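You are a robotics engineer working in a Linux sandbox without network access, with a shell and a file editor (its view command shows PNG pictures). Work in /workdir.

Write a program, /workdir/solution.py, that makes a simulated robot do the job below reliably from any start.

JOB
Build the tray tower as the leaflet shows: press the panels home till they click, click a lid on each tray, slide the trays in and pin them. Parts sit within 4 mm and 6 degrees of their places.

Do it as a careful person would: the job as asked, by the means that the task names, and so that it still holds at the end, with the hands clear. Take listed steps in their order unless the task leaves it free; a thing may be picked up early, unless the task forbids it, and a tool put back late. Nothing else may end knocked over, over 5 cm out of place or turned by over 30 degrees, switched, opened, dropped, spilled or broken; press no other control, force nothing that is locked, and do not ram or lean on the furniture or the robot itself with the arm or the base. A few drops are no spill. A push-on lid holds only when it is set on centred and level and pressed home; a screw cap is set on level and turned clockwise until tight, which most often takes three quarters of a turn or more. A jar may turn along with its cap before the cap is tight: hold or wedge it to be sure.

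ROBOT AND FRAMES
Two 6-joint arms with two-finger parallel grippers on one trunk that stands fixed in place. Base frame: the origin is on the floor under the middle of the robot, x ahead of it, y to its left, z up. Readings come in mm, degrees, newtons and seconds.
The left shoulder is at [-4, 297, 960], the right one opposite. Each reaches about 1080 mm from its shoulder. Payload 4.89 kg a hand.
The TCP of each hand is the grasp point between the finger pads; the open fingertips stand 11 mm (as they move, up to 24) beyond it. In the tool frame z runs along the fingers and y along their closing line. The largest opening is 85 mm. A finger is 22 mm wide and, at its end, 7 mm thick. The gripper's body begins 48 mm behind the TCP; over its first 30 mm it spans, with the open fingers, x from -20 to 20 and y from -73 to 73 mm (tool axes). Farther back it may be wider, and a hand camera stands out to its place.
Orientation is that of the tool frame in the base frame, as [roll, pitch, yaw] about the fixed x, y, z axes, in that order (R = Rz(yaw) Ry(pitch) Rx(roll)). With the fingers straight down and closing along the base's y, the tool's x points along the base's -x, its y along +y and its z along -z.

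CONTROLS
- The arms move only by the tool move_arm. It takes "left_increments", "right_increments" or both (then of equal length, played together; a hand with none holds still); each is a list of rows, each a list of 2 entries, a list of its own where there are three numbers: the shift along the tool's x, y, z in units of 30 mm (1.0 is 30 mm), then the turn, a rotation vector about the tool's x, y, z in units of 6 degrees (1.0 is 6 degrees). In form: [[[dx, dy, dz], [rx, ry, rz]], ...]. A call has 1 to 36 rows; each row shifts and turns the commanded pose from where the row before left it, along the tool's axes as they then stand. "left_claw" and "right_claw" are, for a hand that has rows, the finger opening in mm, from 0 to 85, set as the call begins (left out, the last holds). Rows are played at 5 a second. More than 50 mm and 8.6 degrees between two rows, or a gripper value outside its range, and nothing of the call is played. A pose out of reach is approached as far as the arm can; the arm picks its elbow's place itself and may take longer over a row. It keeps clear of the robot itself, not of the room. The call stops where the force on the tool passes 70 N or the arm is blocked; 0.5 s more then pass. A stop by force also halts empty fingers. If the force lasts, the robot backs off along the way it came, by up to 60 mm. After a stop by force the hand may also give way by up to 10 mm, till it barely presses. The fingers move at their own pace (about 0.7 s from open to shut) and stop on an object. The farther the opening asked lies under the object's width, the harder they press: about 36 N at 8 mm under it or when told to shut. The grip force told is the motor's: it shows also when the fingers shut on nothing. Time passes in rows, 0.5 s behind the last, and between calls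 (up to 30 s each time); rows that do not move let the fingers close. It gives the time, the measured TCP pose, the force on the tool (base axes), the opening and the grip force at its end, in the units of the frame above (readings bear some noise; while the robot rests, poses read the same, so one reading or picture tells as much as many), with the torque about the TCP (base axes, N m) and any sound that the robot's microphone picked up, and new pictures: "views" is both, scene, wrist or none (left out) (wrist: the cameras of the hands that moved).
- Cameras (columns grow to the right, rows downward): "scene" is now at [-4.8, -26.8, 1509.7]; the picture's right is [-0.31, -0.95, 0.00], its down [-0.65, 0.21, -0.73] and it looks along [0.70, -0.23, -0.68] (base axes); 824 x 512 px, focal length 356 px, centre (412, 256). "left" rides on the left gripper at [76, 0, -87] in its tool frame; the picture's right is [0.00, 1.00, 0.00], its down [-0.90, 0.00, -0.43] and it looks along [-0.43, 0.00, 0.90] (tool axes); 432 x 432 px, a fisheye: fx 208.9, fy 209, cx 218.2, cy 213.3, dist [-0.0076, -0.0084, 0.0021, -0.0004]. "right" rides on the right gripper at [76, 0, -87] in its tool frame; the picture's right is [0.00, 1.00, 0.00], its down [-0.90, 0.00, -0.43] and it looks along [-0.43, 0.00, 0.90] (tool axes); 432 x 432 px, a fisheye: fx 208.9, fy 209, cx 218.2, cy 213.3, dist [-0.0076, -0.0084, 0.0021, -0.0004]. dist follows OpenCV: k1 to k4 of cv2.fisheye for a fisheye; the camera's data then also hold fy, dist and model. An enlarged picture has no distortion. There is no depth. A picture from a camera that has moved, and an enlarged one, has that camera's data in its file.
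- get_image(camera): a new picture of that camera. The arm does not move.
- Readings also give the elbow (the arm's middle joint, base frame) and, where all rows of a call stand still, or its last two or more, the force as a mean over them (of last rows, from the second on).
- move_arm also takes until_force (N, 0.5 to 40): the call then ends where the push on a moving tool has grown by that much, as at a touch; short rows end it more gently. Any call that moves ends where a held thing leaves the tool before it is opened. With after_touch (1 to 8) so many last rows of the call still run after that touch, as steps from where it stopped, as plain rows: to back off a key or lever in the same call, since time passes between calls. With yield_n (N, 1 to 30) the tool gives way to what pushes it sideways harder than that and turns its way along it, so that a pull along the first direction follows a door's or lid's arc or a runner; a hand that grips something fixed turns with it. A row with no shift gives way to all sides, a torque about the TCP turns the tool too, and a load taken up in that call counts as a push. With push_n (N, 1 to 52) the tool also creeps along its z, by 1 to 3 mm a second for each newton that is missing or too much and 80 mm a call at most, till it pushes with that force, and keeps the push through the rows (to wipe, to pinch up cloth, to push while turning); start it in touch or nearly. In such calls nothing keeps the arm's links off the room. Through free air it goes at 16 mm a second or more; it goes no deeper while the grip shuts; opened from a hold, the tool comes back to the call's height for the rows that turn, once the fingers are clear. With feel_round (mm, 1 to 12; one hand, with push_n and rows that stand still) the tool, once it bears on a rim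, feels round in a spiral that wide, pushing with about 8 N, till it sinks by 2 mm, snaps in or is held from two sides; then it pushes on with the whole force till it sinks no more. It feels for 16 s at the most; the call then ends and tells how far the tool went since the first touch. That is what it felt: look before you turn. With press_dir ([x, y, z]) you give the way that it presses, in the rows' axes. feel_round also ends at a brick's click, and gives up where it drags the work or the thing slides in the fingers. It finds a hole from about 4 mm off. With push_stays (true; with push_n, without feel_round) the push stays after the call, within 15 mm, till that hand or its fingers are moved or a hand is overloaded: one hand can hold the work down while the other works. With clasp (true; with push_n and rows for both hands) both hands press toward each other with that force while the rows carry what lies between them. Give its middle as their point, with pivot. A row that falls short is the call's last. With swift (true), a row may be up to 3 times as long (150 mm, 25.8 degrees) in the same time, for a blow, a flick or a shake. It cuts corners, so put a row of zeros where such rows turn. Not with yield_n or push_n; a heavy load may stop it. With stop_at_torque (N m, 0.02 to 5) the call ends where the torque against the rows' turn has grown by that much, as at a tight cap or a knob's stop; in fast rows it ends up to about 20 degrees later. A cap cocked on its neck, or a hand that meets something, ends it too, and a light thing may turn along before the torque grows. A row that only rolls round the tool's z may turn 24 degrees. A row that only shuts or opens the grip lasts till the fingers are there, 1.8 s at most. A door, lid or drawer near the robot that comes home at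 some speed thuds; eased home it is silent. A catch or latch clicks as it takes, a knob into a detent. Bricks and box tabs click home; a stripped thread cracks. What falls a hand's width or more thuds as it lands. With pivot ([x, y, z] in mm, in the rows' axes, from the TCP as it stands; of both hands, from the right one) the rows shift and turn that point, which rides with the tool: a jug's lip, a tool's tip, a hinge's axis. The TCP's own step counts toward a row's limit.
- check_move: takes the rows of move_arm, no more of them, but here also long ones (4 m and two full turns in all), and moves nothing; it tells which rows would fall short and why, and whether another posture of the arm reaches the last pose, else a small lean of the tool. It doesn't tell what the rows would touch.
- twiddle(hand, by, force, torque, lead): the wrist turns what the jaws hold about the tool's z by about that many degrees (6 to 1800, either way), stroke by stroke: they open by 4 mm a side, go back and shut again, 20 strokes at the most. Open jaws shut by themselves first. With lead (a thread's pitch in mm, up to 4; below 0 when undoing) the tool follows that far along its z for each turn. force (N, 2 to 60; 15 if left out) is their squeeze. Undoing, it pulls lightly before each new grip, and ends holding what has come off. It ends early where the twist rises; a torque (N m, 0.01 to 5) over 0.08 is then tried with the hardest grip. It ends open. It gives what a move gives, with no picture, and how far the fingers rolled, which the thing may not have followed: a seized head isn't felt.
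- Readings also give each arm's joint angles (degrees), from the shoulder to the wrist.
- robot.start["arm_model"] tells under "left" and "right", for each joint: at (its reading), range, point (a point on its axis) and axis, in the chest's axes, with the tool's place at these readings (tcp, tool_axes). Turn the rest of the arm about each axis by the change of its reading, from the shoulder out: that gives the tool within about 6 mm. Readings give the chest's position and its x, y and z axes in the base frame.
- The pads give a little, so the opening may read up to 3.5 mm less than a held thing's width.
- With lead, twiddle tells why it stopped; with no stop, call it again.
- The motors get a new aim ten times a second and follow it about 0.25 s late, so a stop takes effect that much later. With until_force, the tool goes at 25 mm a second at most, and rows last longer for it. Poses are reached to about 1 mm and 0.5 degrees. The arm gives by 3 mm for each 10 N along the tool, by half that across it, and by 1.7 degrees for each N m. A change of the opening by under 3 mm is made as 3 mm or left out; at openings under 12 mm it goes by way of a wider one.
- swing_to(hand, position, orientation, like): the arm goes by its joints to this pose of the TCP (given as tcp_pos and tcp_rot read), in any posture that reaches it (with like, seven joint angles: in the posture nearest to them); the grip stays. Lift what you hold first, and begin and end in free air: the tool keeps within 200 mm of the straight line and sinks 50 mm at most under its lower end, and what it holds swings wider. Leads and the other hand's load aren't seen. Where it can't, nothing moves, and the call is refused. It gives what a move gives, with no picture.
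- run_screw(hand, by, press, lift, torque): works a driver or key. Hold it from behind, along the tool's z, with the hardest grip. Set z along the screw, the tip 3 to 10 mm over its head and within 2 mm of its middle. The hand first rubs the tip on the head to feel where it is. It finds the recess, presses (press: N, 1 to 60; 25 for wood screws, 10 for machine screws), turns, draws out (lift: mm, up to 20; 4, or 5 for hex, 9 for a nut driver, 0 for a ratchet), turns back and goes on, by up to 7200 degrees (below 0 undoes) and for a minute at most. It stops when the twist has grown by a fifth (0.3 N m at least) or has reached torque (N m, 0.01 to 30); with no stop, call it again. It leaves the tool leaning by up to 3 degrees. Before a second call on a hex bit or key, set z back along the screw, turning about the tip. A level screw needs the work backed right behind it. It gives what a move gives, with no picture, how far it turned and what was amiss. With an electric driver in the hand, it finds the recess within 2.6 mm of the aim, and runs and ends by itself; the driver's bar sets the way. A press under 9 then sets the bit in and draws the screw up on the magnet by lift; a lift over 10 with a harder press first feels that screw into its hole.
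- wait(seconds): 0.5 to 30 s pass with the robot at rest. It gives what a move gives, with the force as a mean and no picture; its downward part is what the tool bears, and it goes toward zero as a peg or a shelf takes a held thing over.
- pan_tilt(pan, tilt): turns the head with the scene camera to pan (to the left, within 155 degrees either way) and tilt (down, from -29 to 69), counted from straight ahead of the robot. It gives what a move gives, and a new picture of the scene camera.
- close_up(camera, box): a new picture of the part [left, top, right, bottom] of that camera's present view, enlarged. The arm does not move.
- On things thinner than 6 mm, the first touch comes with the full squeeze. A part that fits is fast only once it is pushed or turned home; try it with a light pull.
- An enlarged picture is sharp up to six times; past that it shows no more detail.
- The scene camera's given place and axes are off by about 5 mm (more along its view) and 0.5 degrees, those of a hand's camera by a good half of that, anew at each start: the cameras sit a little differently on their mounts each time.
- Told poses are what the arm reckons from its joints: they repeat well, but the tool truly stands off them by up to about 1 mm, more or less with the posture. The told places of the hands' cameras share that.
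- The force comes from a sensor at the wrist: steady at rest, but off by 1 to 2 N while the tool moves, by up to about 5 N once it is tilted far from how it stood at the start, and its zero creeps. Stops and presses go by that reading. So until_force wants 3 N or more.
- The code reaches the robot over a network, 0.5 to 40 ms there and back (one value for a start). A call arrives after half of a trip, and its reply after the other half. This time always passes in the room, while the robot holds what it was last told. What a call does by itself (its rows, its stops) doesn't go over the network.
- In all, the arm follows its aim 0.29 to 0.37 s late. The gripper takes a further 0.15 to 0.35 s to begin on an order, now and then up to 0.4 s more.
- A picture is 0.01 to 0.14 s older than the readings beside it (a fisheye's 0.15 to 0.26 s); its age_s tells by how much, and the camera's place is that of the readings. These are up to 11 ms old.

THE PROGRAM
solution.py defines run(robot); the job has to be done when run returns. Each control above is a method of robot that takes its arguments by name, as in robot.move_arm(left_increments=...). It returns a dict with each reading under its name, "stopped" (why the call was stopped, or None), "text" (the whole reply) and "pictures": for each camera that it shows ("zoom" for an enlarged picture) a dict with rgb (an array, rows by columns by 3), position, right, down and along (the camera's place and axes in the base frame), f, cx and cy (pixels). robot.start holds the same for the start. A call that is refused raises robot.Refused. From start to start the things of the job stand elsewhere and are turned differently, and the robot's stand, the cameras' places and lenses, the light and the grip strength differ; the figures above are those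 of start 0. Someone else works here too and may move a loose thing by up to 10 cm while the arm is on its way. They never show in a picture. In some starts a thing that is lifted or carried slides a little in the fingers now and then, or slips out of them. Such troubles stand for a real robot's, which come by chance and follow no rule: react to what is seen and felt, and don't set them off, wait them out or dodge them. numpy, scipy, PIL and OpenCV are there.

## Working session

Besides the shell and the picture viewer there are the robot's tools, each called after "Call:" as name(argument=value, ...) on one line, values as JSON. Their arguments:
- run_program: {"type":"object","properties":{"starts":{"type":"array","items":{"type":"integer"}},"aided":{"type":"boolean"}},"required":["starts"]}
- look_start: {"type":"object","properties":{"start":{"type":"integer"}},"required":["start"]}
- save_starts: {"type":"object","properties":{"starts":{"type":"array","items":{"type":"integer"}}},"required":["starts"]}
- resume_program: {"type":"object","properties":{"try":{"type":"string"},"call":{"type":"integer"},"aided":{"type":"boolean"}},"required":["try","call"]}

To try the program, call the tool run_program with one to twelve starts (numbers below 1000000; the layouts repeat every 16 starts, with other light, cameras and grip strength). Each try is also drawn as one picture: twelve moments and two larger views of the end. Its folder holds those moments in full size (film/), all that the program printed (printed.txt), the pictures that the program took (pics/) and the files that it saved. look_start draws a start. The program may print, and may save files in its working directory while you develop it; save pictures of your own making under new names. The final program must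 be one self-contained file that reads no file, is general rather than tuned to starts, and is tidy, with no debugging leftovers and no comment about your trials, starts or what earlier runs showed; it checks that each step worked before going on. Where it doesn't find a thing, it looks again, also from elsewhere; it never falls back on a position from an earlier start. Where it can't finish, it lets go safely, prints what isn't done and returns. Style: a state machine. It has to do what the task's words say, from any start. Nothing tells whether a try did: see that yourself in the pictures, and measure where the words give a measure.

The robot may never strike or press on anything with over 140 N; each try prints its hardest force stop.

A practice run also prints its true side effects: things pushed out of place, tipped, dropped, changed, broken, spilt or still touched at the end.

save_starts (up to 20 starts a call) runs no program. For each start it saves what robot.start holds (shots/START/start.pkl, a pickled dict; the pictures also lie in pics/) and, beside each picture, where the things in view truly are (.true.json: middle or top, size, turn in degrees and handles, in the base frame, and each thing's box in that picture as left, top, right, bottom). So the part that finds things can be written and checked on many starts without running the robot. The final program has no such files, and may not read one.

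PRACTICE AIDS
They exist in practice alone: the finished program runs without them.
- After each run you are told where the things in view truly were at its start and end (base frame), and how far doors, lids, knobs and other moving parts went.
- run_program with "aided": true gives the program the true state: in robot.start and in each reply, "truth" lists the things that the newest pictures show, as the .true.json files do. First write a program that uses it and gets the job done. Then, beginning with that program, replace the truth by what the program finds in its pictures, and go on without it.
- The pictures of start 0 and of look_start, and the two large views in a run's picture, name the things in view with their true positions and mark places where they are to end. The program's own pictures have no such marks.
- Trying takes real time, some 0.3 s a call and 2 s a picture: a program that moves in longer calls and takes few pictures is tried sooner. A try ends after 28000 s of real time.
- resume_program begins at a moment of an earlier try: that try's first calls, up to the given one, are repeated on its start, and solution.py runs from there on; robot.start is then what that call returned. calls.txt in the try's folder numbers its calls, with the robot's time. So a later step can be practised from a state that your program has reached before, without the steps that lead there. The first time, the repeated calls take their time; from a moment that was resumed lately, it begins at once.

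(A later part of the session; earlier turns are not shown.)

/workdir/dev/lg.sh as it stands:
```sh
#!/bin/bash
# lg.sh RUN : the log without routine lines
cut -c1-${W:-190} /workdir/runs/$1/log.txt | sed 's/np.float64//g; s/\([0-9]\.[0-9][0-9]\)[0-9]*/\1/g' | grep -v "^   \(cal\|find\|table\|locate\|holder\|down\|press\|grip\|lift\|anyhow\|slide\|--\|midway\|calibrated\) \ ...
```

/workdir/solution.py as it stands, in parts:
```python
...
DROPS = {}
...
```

Call:
run_program(starts=[403,404,406,412,417,418,421,423])

```text
start 403: the program ran to its end; ended at 359 s after 217 calls; force stops 0; side effects: none; picture: runs/056_start403/film.png
truly, at the start (base frame, mm): tower base middle [748.0, -346.0, 749.0], turned -84.0 degrees; green drill tray middle [613.0, -580.0, 747.0], turned -86.0 degrees; yellow drill tray middle [583.0, -417.0, 747.0], turned -15.0 degrees; red drill tray middle [701.0, -729.0, 747.0], turned -74.0 degrees; blue drill tray middle [554.0, -700.0, 747.0], turned -9.0 degrees; locking pin middle [689.0, -82.0, 815.0], turned -62.0 degrees; teal tower side middle [808.0, -63.0, 822.0], turned -82.0 degrees; tower back middle [819.0, -145.0, 822.0], turned -82.0 degrees; purple tower side middle [830.0, -227.0, 822.0], turned -82.0 degrees; tower top middle [582.0, -188.0, 754.0], turned 6.0 degrees; tray lid middle [830.0, -553.0, 747.0], turned -69.0 degrees; tray lid middle [832.0, -461.0, 747.0], turned -85.0 degrees; tray lid middle [842.0, -681.0, 747.0], turned -60.0 degrees; tray lid middle [691.0, -470.0, 747.0], turned -79.0 degrees; pin block middle [689.0, -82.0, 762.0], turned -62.0 degrees
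truly, at the end (base frame, mm): tower base middle [744.0, -345.0, 749.0], turned -84.0 degrees; green drill tray middle [613.0, -580.0, 747.0], turned -86.0 degrees; yellow drill tray middle [583.0, -417.0, 747.0], turned -15.0 degrees; red drill tray middle [701.0, -729.0, 747.0], turned -74.0 degrees; blue drill tray middle [554.0, -700.0, 747.0], turned -9.0 degrees; locking pin middle [680.0, -356.0, 815.0], turned -85.0 degrees; teal tower side middle [751.0, -316.0, 822.0], turned -84.0 degrees; tower back middle [803.0, -339.0, 822.0], turned -84.0 degrees; purple tower side middle [757.0, -372.0, 822.0], turned -84.0 degrees; tower top middle [759.0, -343.0, 904.0], turned -84.0 degrees; tray lid middle [830.0, -553.0, 747.0], turned -69.0 degrees; tray lid middle [832.0, -461.0, 747.0], turned -85.0 degrees; tray lid middle [842.0, -681.0, 747.0], turned -60.0 degrees; tray lid middle [691.0, -470.0, 747.0], turned -79.0 degrees
carry: the right hand was stopped on its way: the held thing left the tool (induced)
pick: the purple does not come up
pick: the teal does not come up
carry: the right hand was stopped on its way: the held thing left the tool (induced)
The tray tower is built and pinned.

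start 404: the program ran to its end; ended at 887 s after 416 calls; force stops 0; side effects: none; picture: runs/056_start404/film.png
truly, at the start (base frame, mm): tower base middle [748.0, -193.0, 749.0], turned -82.0 degrees; green drill tray middle [667.0, -485.0, 747.0], turned -90.0 degrees; yellow drill tray middle [580.0, -274.0, 747.0], turned 76.0 degrees; red drill tray middle [595.0, -568.0, 747.0], turned 94.0 degrees; blue drill tray middle [616.0, -405.0, 747.0], turned -98.0 degrees; locking pin middle [656.0, 82.0, 815.0], turned -71.0 degrees; teal tower side middle [805.0, 99.0, 822.0], turned -79.0 degrees; tower back middle [820.0, 18.0, 822.0], turned -79.0 degrees; purple tower side middle [835.0, -63.0, 822.0], turned -79.0 degrees; tower top middle [654.0, -47.0, 754.0], turned 111.0 degrees; tray lid middle [864.0, -476.0, 747.0], turned -92.0 degrees; tray lid middle [742.0, -313.0, 747.0], turned -87.0 degrees; tray lid middle [818.0, -567.0, 747.0], turned -124.0 degrees; tray lid middle [889.0, -401.0, 747.0], turned -86.0 degrees; pin block middle [656.0, 82.0, 762.0], turned -71.0 degrees; panel rack middle [820.0, 18.0, 749.0], turned -79.0 degrees
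truly, at the end (base frame, mm): tower base middle [747.0, -197.0, 749.0], turned -81.0 degrees; green drill tray middle [667.0, -485.0, 747.0], turned -90.0 degrees; yellow drill tray middle [577.0, -291.0, 747.0], turned 75.0 degrees; red drill tray middle [595.0, -568.0, 747.0], turned 94.0 degrees; blue drill tray middle [616.0, -405.0, 747.0], turned -98.0 degrees; locking pin middle [682.0, -199.0, 815.0], turned -79.0 degrees; teal tower side middle [752.0, -167.0, 822.0], turned -82.0 degrees; tower back middle [805.0, -188.0, 822.0], turned -81.0 degrees; purple tower side middle [761.0, -224.0, 822.0], turned -82.0 degrees; tower top middle [761.0, -195.0, 904.0], turned -81.0 degrees; tray lid middle [864.0, -476.0, 747.0], turned -92.0 degrees; tray lid middle [742.0, -313.0, 747.0], turned -87.0 degrees; tray lid middle [818.0, -567.0, 747.0], turned -124.0 degrees; tray lid middle [889.0, -401.0, 747.0], turned -86.0 degrees
carry: the right hand was stopped on its way: the held thing left the tool (induced)
carry: the right hand was stopped on its way: the held thing left the tool (induced)
carry: the right hand was stopped on its way: the held thing left the tool (induced)
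carry: the right hand was stopped on its way: the held thing left the tool (induced)
pick: the pin is not where it was
The tray tower is built and pinned.

start 406: the program ran to its end; ended at 219 s after 87 calls; force stops 0; side effects: none; picture: runs/056_start406/film.png
truly, at the start (base frame, mm): tower base middle [823.0, -223.0, 749.0], turned -109.0 degrees; green drill tray middle [729.0, -535.0, 747.0], turned -90.0 degrees; yellow drill tray middle [638.0, -321.0, 747.0], turned 134.0 degrees; red drill tray middle [700.0, -637.0, 747.0], turned -87.0 degrees; blue drill tray middle [678.0, -445.0, 747.0], turned 81.0 degrees; locking pin middle [690.0, 30.0, 815.0], turned -63.0 degrees; teal tower side middle [867.0, 79.0, 822.0], turned -93.0 degrees; tower back middle [864.0, -3.0, 822.0], turned -93.0 degrees; purple tower side middle [860.0, -86.0, 822.0], turned -93.0 degrees; tower top middle [639.0, -96.0, 754.0], turned -108.0 degrees; tray lid middle [898.0, -532.0, 747.0], turned -94.0 degrees; tray lid middle [795.0, -361.0, 747.0], turned 97.0 degrees; tray lid middle [913.0, -624.0, 747.0], turned -105.0 degrees; tray lid middle [815.0, -450.0, 747.0], turned -86.0 degrees; pin block middle [690.0, 30.0, 762.0], turned -63.0 degrees
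truly, at the end (base frame, mm): tower base middle [823.0, -223.0, 749.0], turned -109.0 degrees; green drill tray middle [729.0, -535.0, 747.0], turned -90.0 degrees; yellow drill tray middle [638.0, -321.0, 747.0], turned 134.0 degrees; red drill tray middle [700.0, -637.0, 747.0], turned -87.0 degrees; blue drill tray middle [678.0, -445.0, 747.0], turned 81.0 degrees; locking pin middle [690.0, 30.0, 815.0], turned -63.0 degrees; teal tower side middle [867.0, 79.0, 822.0], turned -93.0 degrees; tower back middle [906.0, -29.0, 761.0], turned -93.0 degrees; purple tower side middle [860.0, -86.0, 822.0], turned -93.0 degrees; tower top middle [639.0, -96.0, 754.0], turned -108.0 degrees; tray lid middle [898.0, -532.0, 747.0], turned -94.0 degrees; tray lid middle [795.0, -361.0, 747.0], turned 97.0 degrees; tray lid middle [913.0, -624.0, 747.0], turned -105.0 degrees; tray lid middle [815.0, -450.0, 747.0], turned -86.0 degrees
carry: the right hand was stopped on its way: the held thing left the tool (induced)
plan: no hand gets at the back part
plan: no hand gets at the back part
plan: no hand gets at the back part
plan: no hand gets at the back part
plan: no hand gets at the back part
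Not done: back, purple, teal, top, pin

start 412: the program ran to its end; ended at 1223 s after 557 calls; force stops 0; side effects: none; picture: runs/056_start412/film.png
truly, at the start (base frame, mm): tower base middle [786.0, -127.0, 749.0], turned -76.0 degrees; green drill tray middle [754.0, -422.0, 747.0], turned -92.0 degrees; yellow drill tray middle [679.0, -255.0, 747.0], turned 90.0 degrees; red drill tray middle [795.0, -514.0, 747.0], turned -75.0 degrees; blue drill tray middle [767.0, -334.0, 747.0], turned -85.0 degrees; locking pin middle [701.0, 119.0, 815.0], turned -76.0 degrees; teal tower side middle [839.0, 179.0, 822.0], turned -82.0 degrees; tower back middle [850.0, 97.0, 822.0], turned -82.0 degrees; purple tower side middle [862.0, 15.0, 822.0], turned -82.0 degrees; tower top middle [626.0, -30.0, 754.0], turned -86.0 degrees; tray lid middle [990.0, -505.0, 747.0], turned 2.0 degrees; tray lid middle [899.0, -257.0, 747.0], turned -106.0 degrees; tray lid middle [635.0, -412.0, 747.0], turned 170.0 degrees; tray lid middle [912.0, -359.0, 747.0], turned -10.0 degrees; pin block middle [701.0, 119.0, 762.0], turned -76.0 degrees
truly, at the end (base frame, mm): tower base middle [786.0, -127.0, 749.0], turned -76.0 degrees; green drill tray middle [754.0, -422.0, 747.0], turned -92.0 degrees; yellow drill tray middle [679.0, -255.0, 747.0], turned 90.0 degrees; red drill tray middle [795.0, -514.0, 747.0], turned -75.0 degrees; blue drill tray middle [767.0, -334.0, 747.0], turned -85.0 degrees; locking pin middle [723.0, -146.0, 815.0], turned 118.0 degrees; teal tower side middle [789.0, -97.0, 822.0], turned -76.0 degrees; tower back middle [843.0, -113.0, 822.0], turned -76.0 degrees; purple tower side middle [803.0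, -153.0, 822.0], turned -76.0 degrees; tower top middle [800.0, -124.0, 904.0], turned -76.0 degrees; tray lid middle [990.0, -505.0, 747.0], turned 2.0 degrees; tray lid middle [899.0, -257.0, 747.0], turned -106.0 degrees; tray lid middle [635.0, -412.0, 747.0], turned 170.0 degrees; tray lid middle [912.0, -359.0, 747.0], turned -10.0 degrees
carry: the left hand was stopped on its way: the held thing left the tool (induced)
carry: the right hand was stopped on its way: the held thing left the tool (induced)
search: cannot find: purple
carry: the left hand was stopped on its way: the held thing left the tool (induced)
carry: the right hand was stopped on its way: the held thing left the tool (induced)
The tray tower is built and pinned.

start 417: the program ran to its end; ended at 601 s after 282 calls; force stops 0; side effects: none; picture: runs/056_start417/film.png
truly, at the start (base frame, mm): tower base middle [639.0, 518.0, 749.0], turned -39.0 degrees; green drill tray middle [752.0, 204.0, 747.0], turned -53.0 degrees; yellow drill tray middle [606.0, 316.0, 747.0], turned 149.0 degrees; red drill tray middle [786.0, 77.0, 747.0], turned -31.0 degrees; blue drill tray middle [698.0, 286.0, 747.0], turned -41.0 degrees; locking pin middle [349.0, 574.0, 815.0], turned -17.0 degrees; teal tower side middle [447.0, 773.0, 822.0], turned -53.0 degrees; tower back middle [496.0, 707.0, 822.0], turned -53.0 degrees; purple tower side middle [546.0, 641.0, 822.0], turned -53.0 degrees; tower top middle [459.0, 407.0, 754.0], turned -49.0 degrees; tray lid middle [894.0, 333.0, 747.0], turned -29.0 degrees; tray lid middle [738.0, 452.0, 747.0], turned -38.0 degrees; tray lid middle [980.0, 287.0, 747.0], turned 138.0 degrees; tray lid middle [807.0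, 398.0, 747.0], turned -49.0 degrees; pin block middle [349.0, 574.0, 762.0], turned -17.0 degrees; panel rack middle [496.0, 707.0, 749.0], turned -53.0 degrees
truly, at the end (base frame, mm): tower base middle [640.0, 518.0, 749.0], turned -39.0 degrees; green drill tray middle [752.0, 204.0, 747.0], turned -53.0 degrees; yellow drill tray middle [606.0, 316.0, 747.0], turned 149.0 degrees; red drill tray middle [786.0, 77.0, 747.0], turned -31.0 degrees; blue drill tray middle [698.0, 286.0, 747.0], turned -41.0 degrees; locking pin middle [599.0, 466.0, 814.0], turned -32.0 degrees; teal tower side middle [624.0, 544.0, 822.0], turned -39.0 degrees; tower back middle [676.0, 564.0, 822.0], turned -39.0 degrees; purple tower side middle [668.0, 508.0, 822.0], turned -39.0 degrees; tower top middle [649.0, 530.0, 904.0], turned -39.0 degrees; tray lid middle [894.0, 333.0, 747.0], turned -29.0 degrees; tray lid middle [738.0, 452.0, 747.0], turned -38.0 degrees; tray lid middle [980.0, 287.0, 747.0], turned 138.0 degrees; tray lid middle [807.0, 398.0, 747.0], turned -49.0 degrees
pick: the back does not come up
carry: the left hand was stopped on its way: the held thing left the tool (induced)
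carry: the left hand was stopped on its way: the held thing left the tool (induced)
pick: the block is not where it was
carry: the left hand was stopped on its way: the held thing left the tool (induced)
The tray tower is built and pinned.

start 418: the program ran to its end; ended at 474 s after 260 calls; force stops 0; side effects: none; picture: runs/056_start418/film.png
truly, at the start (base frame, mm): tower base middle [773.0, -150.0, 749.0], turned -83.0 degrees; green drill tray middle [601.0, -421.0, 747.0], turned -89.0 degrees; yellow drill tray middle [574.0, -188.0, 747.0], turned 65.0 degrees; red drill tray middle [609.0, -510.0, 747.0], turned -91.0 degrees; blue drill tray middle [585.0, -344.0, 747.0], turned -84.0 degrees; locking pin middle [576.0, 125.0, 815.0], turned -109.0 degrees; teal tower side middle [764.0, 157.0, 822.0], turned -76.0 degrees; tower back middle [785.0, 77.0, 822.0], turned -76.0 degrees; purple tower side middle [805.0, -3.0, 822.0], turned -76.0 degrees; tower top middle [633.0, 22.0, 754.0], turned 93.0 degrees; tray lid middle [753.0, -429.0, 747.0], turned 8.0 degrees; tray lid middle [822.0, -302.0, 747.0], turned -106.0 degrees; tray lid middle [885.0, -514.0, 747.0], turned -180.0 degrees; tray lid middle [874.0, -405.0, 747.0], turned 108.0 degrees; pin block middle [576.0, 125.0, 762.0], turned -109.0 degrees; panel rack middle [785.0, 77.0, 749.0], turned -76.0 degrees
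truly, at the end (base frame, mm): tower base middle [773.0, -151.0, 749.0], turned -83.0 degrees; green drill tray middle [601.0, -421.0, 747.0], turned -89.0 degrees; yellow drill tray middle [574.0, -188.0, 747.0], turned 65.0 degrees; red drill tray middle [609.0, -510.0, 747.0], turned -91.0 degrees; blue drill tray middle [585.0, -344.0, 747.0], turned -84.0 degrees; locking pin middle [734.0, -149.0, 815.0], turned -23.0 degrees; teal tower side middle [780.0, -121.0, 822.0], turned -83.0 degrees; tower back middle [831.0, -144.0, 822.0], turned -83.0 degrees; purple tower side middle [786.0, -178.0, 822.0], turned -83.0 degrees; tower top middle [787.0, -149.0, 904.0], turned -84.0 degrees; tray lid middle [753.0, -429.0, 747.0], turned 8.0 degrees; tray lid middle [822.0, -302.0, 747.0], turned -106.0 degrees; tray lid middle [885.0, -514.0, 747.0], turned -180.0 degrees; tray lid middle [874.0, -405.0, 747.0], turned 108.0 degrees
carry: the right hand was stopped on its way: the held thing left the tool (induced)
pick: the purple does not come up
pick: the teal does not come up
carry: the right hand was stopped on its way: the held thing left the tool (induced)
The tray tower is built and pinned.

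start 421: the program ran to its end; ended at 632 s after 330 calls; force stops 0; side effects: none; picture: runs/056_start421/film.png
truly, at the start (base frame, mm): tower base middle [797.0, -143.0, 749.0], turned -90.0 degrees; green drill tray middle [694.0, -458.0, 747.0], turned -86.0 degrees; yellow drill tray middle [629.0, -237.0, 747.0], turned 83.0 degrees; red drill tray middle [692.0, -564.0, 747.0], turned 82.0 degrees; blue drill tray middle [656.0, -374.0, 747.0], turned -88.0 degrees; locking pin middle [611.0, 64.0, 815.0], turned -106.0 degrees; teal tower side middle [891.0, 141.0, 822.0], turned -97.0 degrees; tower back middle [881.0, 59.0, 822.0], turned -97.0 degrees; purple tower side middle [871.0, -23.0, 822.0], turned -97.0 degrees; tower top middle [638.0, -108.0, 754.0], turned -151.0 degrees; tray lid middle [986.0, -352.0, 747.0], turned 126.0 degrees; tray lid middle [868.0, -245.0, 747.0], turned -89.0 degrees; tray lid middle [871.0, -497.0, 747.0], turned -146.0 degrees; tray lid middle [827.0, -354.0, 747.0], turned -113.0 degrees; pin block middle [611.0, 64.0, 762.0], turned -106.0 degrees; panel rack middle [881.0, 59.0, 749.0], turned -97.0 degrees
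truly, at the end (base frame, mm): tower base middle [796.0, -142.0, 749.0], turned -90.0 degrees; green drill tray middle [694.0, -458.0, 747.0], turned -86.0 degrees; yellow drill tray middle [629.0, -237.0, 747.0], turned 83.0 degrees; red drill tray middle [692.0, -564.0, 747.0], turned 82.0 degrees; blue drill tray middle [656.0, -374.0, 747.0], turned -88.0 degrees; locking pin middle [731.0, -136.0, 815.0], turned -68.0 degrees; teal tower side middle [807.0, -113.0, 822.0], turned -90.0 degrees; tower back middle [855.0, -142.0, 822.0], turned -90.0 degrees; purple tower side middle [806.0, -170.0, 822.0], turned -90.0 degrees; tower top middle [811.0, -142.0, 904.0], turned -90.0 degrees; tray lid middle [986.0, -352.0, 747.0], turned 126.0 degrees; tray lid middle [868.0, -245.0, 747.0], turned -89.0 degrees; tray lid middle [871.0, -497.0, 747.0], turned -146.0 degrees; tray lid middle [827.0, -354.0, 747.0], turned -113.0 degrees
carry: the right hand was stopped on its way: the held thing left the tool (induced)
pick: the back is not where it was
carry: the right hand was stopped on its way: the held thing left the tool (induced)
pick: the right hand finds no clear way
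carry: the left hand was stopped on its way: the held thing left the tool (induced)
carry: the right hand was stopped on its way: the held thing left the tool (induced)
The tray tower is built and pinned.

start 423: the program ran to its end; ended at 1123 s after 510 calls; force stops 0; side effects: none; picture: runs/056_start423/film.png
truly, at the start (base frame, mm): tower base middle [749.0, -136.0, 749.0], turned -95.0 degrees; green drill tray middle [670.0, -446.0, 747.0], turned -91.0 degrees; yellow drill tray middle [684.0, -264.0, 747.0], turned -70.0 degrees; red drill tray middle [563.0, -534.0, 747.0], turned -92.0 degrees; blue drill tray middle [629.0, -363.0, 747.0], turned 90.0 degrees; locking pin middle [664.0, 158.0, 815.0], turned -103.0 degrees; teal tower side middle [778.0, 165.0, 822.0], turned -86.0 degrees; tower back middle [783.0, 83.0, 822.0], turned -86.0 degrees; purple tower side middle [788.0, 0.0, 822.0], turned -86.0 degrees; tower top middle [595.0, 15.0, 754.0], turned 44.0 degrees; tray lid middle [811.0, -444.0, 747.0], turned -94.0 degrees; tray lid middle [853.0, -265.0, 747.0], turned -179.0 degrees; tray lid middle [953.0, -532.0, 747.0], turned 90.0 degrees; tray lid middle [908.0, -395.0, 747.0], turned -2.0 degrees; pin block middle [664.0, 158.0, 762.0], turned -103.0 degrees; panel rack middle [783.0, 83.0, 749.0], turned -86.0 degrees
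truly, at the end (base frame, mm): tower base middle [748.0, -133.0, 749.0], turned -95.0 degrees; green drill tray middle [670.0, -446.0, 747.0], turned -91.0 degrees; yellow drill tray middle [684.0, -264.0, 747.0], turned -70.0 degrees; red drill tray middle [563.0, -534.0, 747.0], turned -92.0 degrees; blue drill tray middle [629.0, -363.0, 747.0], turned 90.0 degrees; locking pin middle [708.0, -137.0, 815.0], turned 23.0 degrees; teal tower side middle [761.0, -106.0, 822.0], turned -95.0 degrees; tower back middle [807.0, -139.0, 822.0], turned -95.0 degrees; purple tower side middle [756.0, -163.0, 822.0], turned -95.0 degrees; tower top middle [763.0, -134.0, 904.0], turned -95.0 degrees; tray lid middle [811.0, -444.0, 747.0], turned -94.0 degrees; tray lid middle [853.0, -265.0, 747.0], turned -179.0 degrees; tray lid middle [953.0, -532.0, 747.0], turned 90.0 degrees; tray lid middle [908.0, -395.0, 747.0], turned -2.0 degrees
carry: the right hand was stopped on its way: the held thing left the tool (induced)
carry: the left hand finds no clear way
carry: the left hand finds no clear way
carry: the left hand finds no clear way
carry: the left hand finds no clear way
carry: the left hand finds no clear way
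The tray tower is built and pinned.
```

```bash
cd /workdir; W=200 dev/lg.sh 056_start406 | grep -v "   lag\|   load\|rehome" | head -12; cd dev; p=$(grep -m1 noplan ../runs/056_start406/log.txt | sed 's/.*p0*//'); python3 why17.py 056_start406 $p; cd ..; W=200 dev/lg.sh 056_start423 | grep -v "   lag\|rehome" | head -50
```

```text
{'back': [(189.25)], 'purple': [(43.46)], 'teal': [(203.95)], 'pin': [86.75]}
   move back base right (20, 6.0, 24, 2.0, False, (0, 0, 10), None, False) 26.83 30.00 
     * move_arm None ['heard: thud']
   DROP back 189.25 [ 822.8  -90.8 1069.9]
carry: the right hand was stopped on its way: the held thing left the tool (induced)
   hunt back ((0.88), 335, array([906.13, -30.62, 760.26]), (89.74)) #11.1
   examine back 3 ((0.95), 324, array([906.72, -29.4 , 760.41]), (90.20)) #14.0
   noplan p016
plan: no hand gets at the back part
   noplan p018
plan: no hand gets at the back part
   noplan p020
back [359.25 665.55  20.39] [[-0.0, 0.06, 1.0], [-0.0, 1.0, -0.06], [-1.0, -0.0, -0.0]]
left w68l90:purple-24/-24 w68l90:purple-24/-24 w40l90:purple-24/-24 w40l105:purple-24/-24 w40l90:purple-24/-24 w40l105:purple-24/-24 w68l90:reach-47/-53 w68l90:reach-47/-53 w40l145:bare-51/-54
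right w40l145:pin-16/-16 w40l135:purple-16/-16 w40l135:purple-16/-16 w68l90:purple-24/-24 w68l90:purple-24/-24 w40l90:purple-24/-24 w40l105:purple-24/-24 w40l90:purple-24/-24 w40l105:purple-24/-24
None 2.419801712036133
{'back': [(141.61)], 'purple': [(107.62)], 'teal': [(58.53)], 'pin': [143.35]}
   move back base right (10, 6.0, 24, 1.0, False, (0, 0, 10), None, False) 28.78 30.00 
   DROP back 141.61 [ 741.9   52.9 1070.3]
carry: the right hand was stopped on its way: the held thing left the tool (induced)
   hunt back ((0.88), 502, array([689.01,  74.22, 757.71]), (95.37)) #13.4
   examine back 3 ((0.93), 531, array([689.29,  74.01, 758.19]), (95.33)) #16.0
   move back rack right (45, 30, 44, 6, False, array([-9.46,  0.  , 21.97]), None, True) 0.00 30.00 
   move back None left (90, 40, 54, 4, False, array([ 0.  ,  0.  , 21.72]), None, True) 16.00 19.42 
   load back firm [-0.24  0.04 -0.13 -0.   -0.04 -0.01] 0.90 0.90 0.76 17 #27.0
carry: the left hand finds no clear way
   load back firm [-0.1   0.02 -0.06  0.   -0.02 -0.01] 0.90 0.90 0.76 17 #29.0
carry: the left hand finds no clear way
   load back firm [-0.16  0.03 -0.09  0.01 -0.03 -0.02] 0.90 0.90 0.76 17 #31.0
carry: the left hand finds no clear way
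   load back firm [ 0.03  0.1   0.1   0.    0.01 -0.02] 0.97 0.97 0.94 17 #33.0
carry: the left hand finds no clear way
   load back firm [-0.4  -0.   -0.27  0.01 -0.07 -0.01] 0.83 0.83 0.71 17 #35.0
carry: the left hand finds no clear way
   load back firm [-0.08  0.11  0.03  0.   -0.01 -0.02] 0.81 0.81 0.76 17 #37.0
   load back firm [-0.1  -0.08 -0.11  0.07 -0.02 -0.09] 0.95 0.95 0.88 17 #38.0
   examine back 3 ((0.94), 485, array([794.23,  56.04, 760.47]), (89.85)) #39.0
   move back rack right (37, 30, 44, 6, False, array([-9.78,  0.  , 21.48]), None, True) 11.35 30.00 
   load back firm [ 1.26 -0.52  0.71 -0.01 -0.06  0.13] 0.87 0.87 0.80 142 #42.0
   load back firm [ 0.52  0.31  0.98  0.04  0.01 -0.06] 0.99 0.99 0.99 146 #43.0
   load back firm [ 0.02  0.03  0.15 -0.   -0.09 -0.  ] 0.98 0.98 0.98 146 #44.0
   move back base right (10, 6.0, 24, 1.0, False, (0, 0, 10), None, False) 28.96 30.00 
   load back firm [-0.59 -0.06  0.28 -0.2   0.3   0.  ] 0.99 0.99 0.97 171 #48.0
   load back firm [-0.14  0.05  0.04  0.16 -0.08  0.  ] 0.99 0.99 0.97 171 #49.0
     * move_arm None ['heard: snap']
   home [-0.41  0.36  0.19] [-2.6 -1.9 11.4] 
   move purple base right (0, 6.0, 24, 0.0, False, (0, 0, 10), None, False) 30.00 30.00 
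   DROP purple 107.62 [724.2 -88.2 949.3]
carry: the right hand was stopped on its way: the held thing left the tool (induced)
   hunt purple ((0.90), 853, array([617.61, -97.95, 756.22]), (95.15)) #54.3
   examine purple 3 ((0.94), 787, array([618.  , -97.52, 756.86]), (95.04)) #57.0
   move purple base right (45, 30, 44, 6, False, array([-9.46,  0.  , 21.97]), None, True) 6.65 16.00 
   load purple firm [ 0.61 -0.25  0.8   0.12 -0.36  0.02] 0.97 0.97 0.97 273 #61.0
   load purple firm [ 0.42  0.27  0.19 -0.12  0.04 -0.04] 0.99 0.99 0.99 273 #62.0
   load purple firm [-0.19  0.28  0.14 -0.04 -0.09 -0.09] 0.98 0.98 0.97 272 #63.0
     * move_arm None ['heard: snap']
   home [1.08 0.47 0.67] [-0.3 -1.4 11.7] 
   move teal base right (20, 6.0, 24, 2.0, False, (0, 0, 10), None, False) 30.00 30.00 
   DROP teal 58.53 [765.8 104.6 949.5]
carry: the right hand was stopped on its way: the held thing left the tool (induced)
   hunt teal ((0.94), 658, array([781.56,  82.6 , 763.22]), (89.95)) #68.2
   examine teal 3 ((0.89), 688, array([781.47,  82.66, 764.44]), (90.06)) #71.0
   move teal None right (90, 30, 44, 5, False, array([ 0.  ,  0.  , 22.79]), None, True) 30.00 28.00 
   load teal firm [ 0.63 -0.23 -0.17  0.01 -0.23  0.46] 0.97 0.97 0.97 149 #75.0
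   load teal firm [-0.26  0.17 -0.52 -0.05 -0.19 -0.09] 0.97 0.97 0.97 130 #76.0
   examine teal 3 ((0.81), 656, array([777.55, 126.94, 764.77]), (90.13)) #77.0
```

View /workdir/runs/056_start406/film.png

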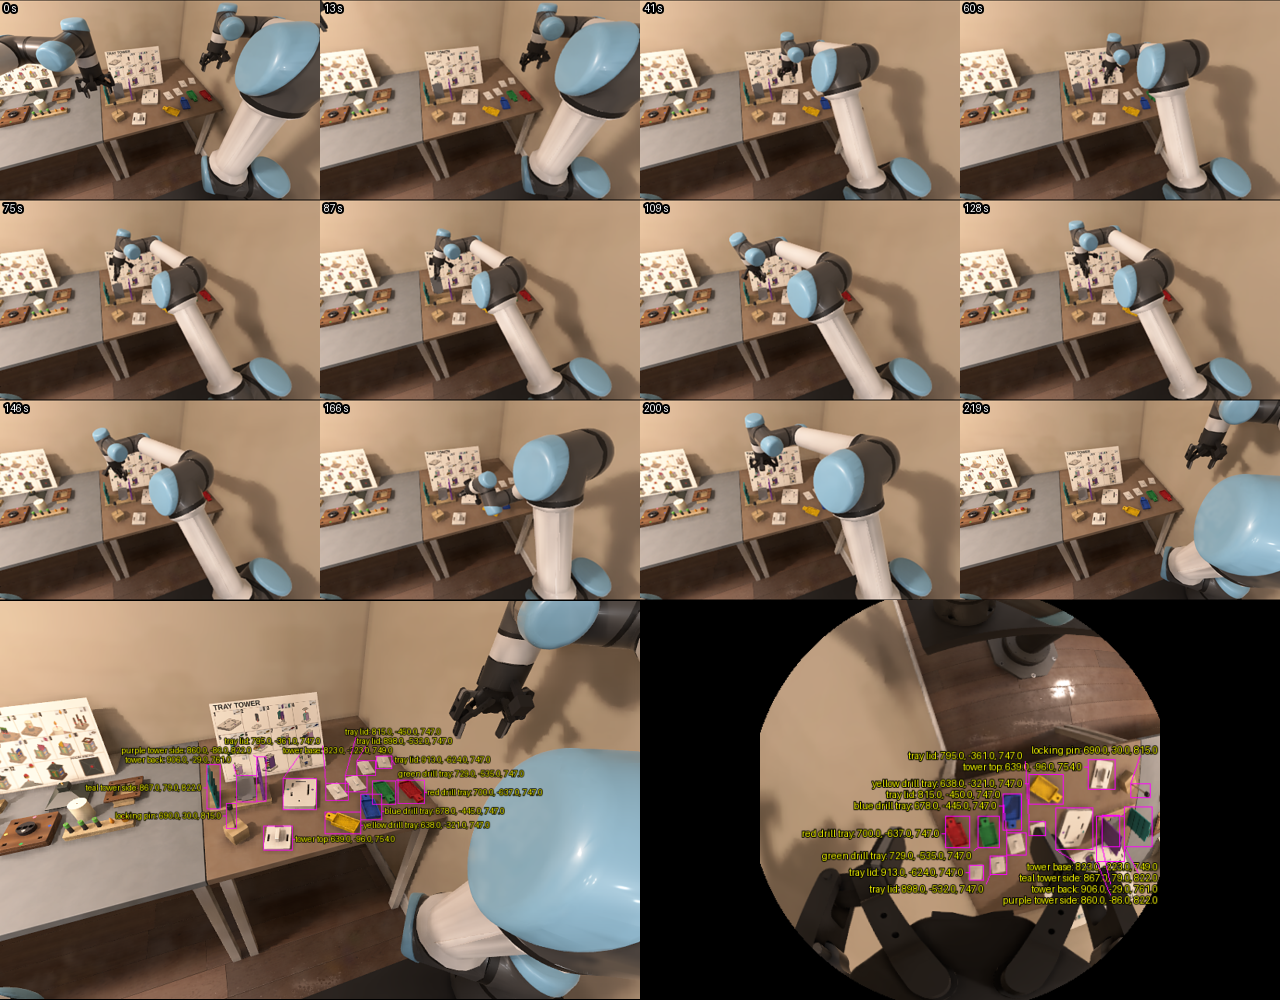

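```bash
cd /workdir && python3 dev/final.py && wc -l solution.py && grep -c "debug\|DROPS" solution.py; cp solution.py dev/sol_057.py; rm -rf src_ctx15; cp -r src src_ctx15; python3 -c "import solution"; sed -n 1,40p solution.py
```

```text
once: ['check', 'numpy', 'press', 'slide', 'thread']
unused in guesses {'score'}
undefined: set() 2666 lines
2665 solution.py
0
"""Builds the tray tower: back, sides, top, four lidded trays and the locking pin.

Lengths are in mm, angles in degrees, forces in N. A pose is a 4 x 4 matrix.
"""
import copy
import itertools
import time
from collections import Counter, namedtuple
from contextlib import contextmanager, suppress
from enum import Enum, auto
from functools import lru_cache

import cv2
import numpy as np
from scipy.optimize import least_squares
from scipy.spatial.distance import cdist
from scipy.spatial.transform import Rotation

# ---------------------------------------------------------------- geometry

EYE = np.eye(4)
AXES = np.eye(3)


def pose(rotation=AXES, position=(0, 0, 0)):
    matrix = np.eye(4)
    matrix[:3, :3] = rotation
    matrix[:3, 3] = position
    return matrix


def shift(x=0.0, y=0.0, z=0.0):
    return pose(position=(x, y, z))


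def turn(axis, degrees):
    c, s = np.cos(np.radians(degrees)), np.sin(np.radians(degrees))
    i, j = {"x": (1, 2), "y": (2, 0), "z": (0, 1)}[axis]
    matrix = np.eye(4)
    matrix[i, i] = matrix[j, j] = c
```

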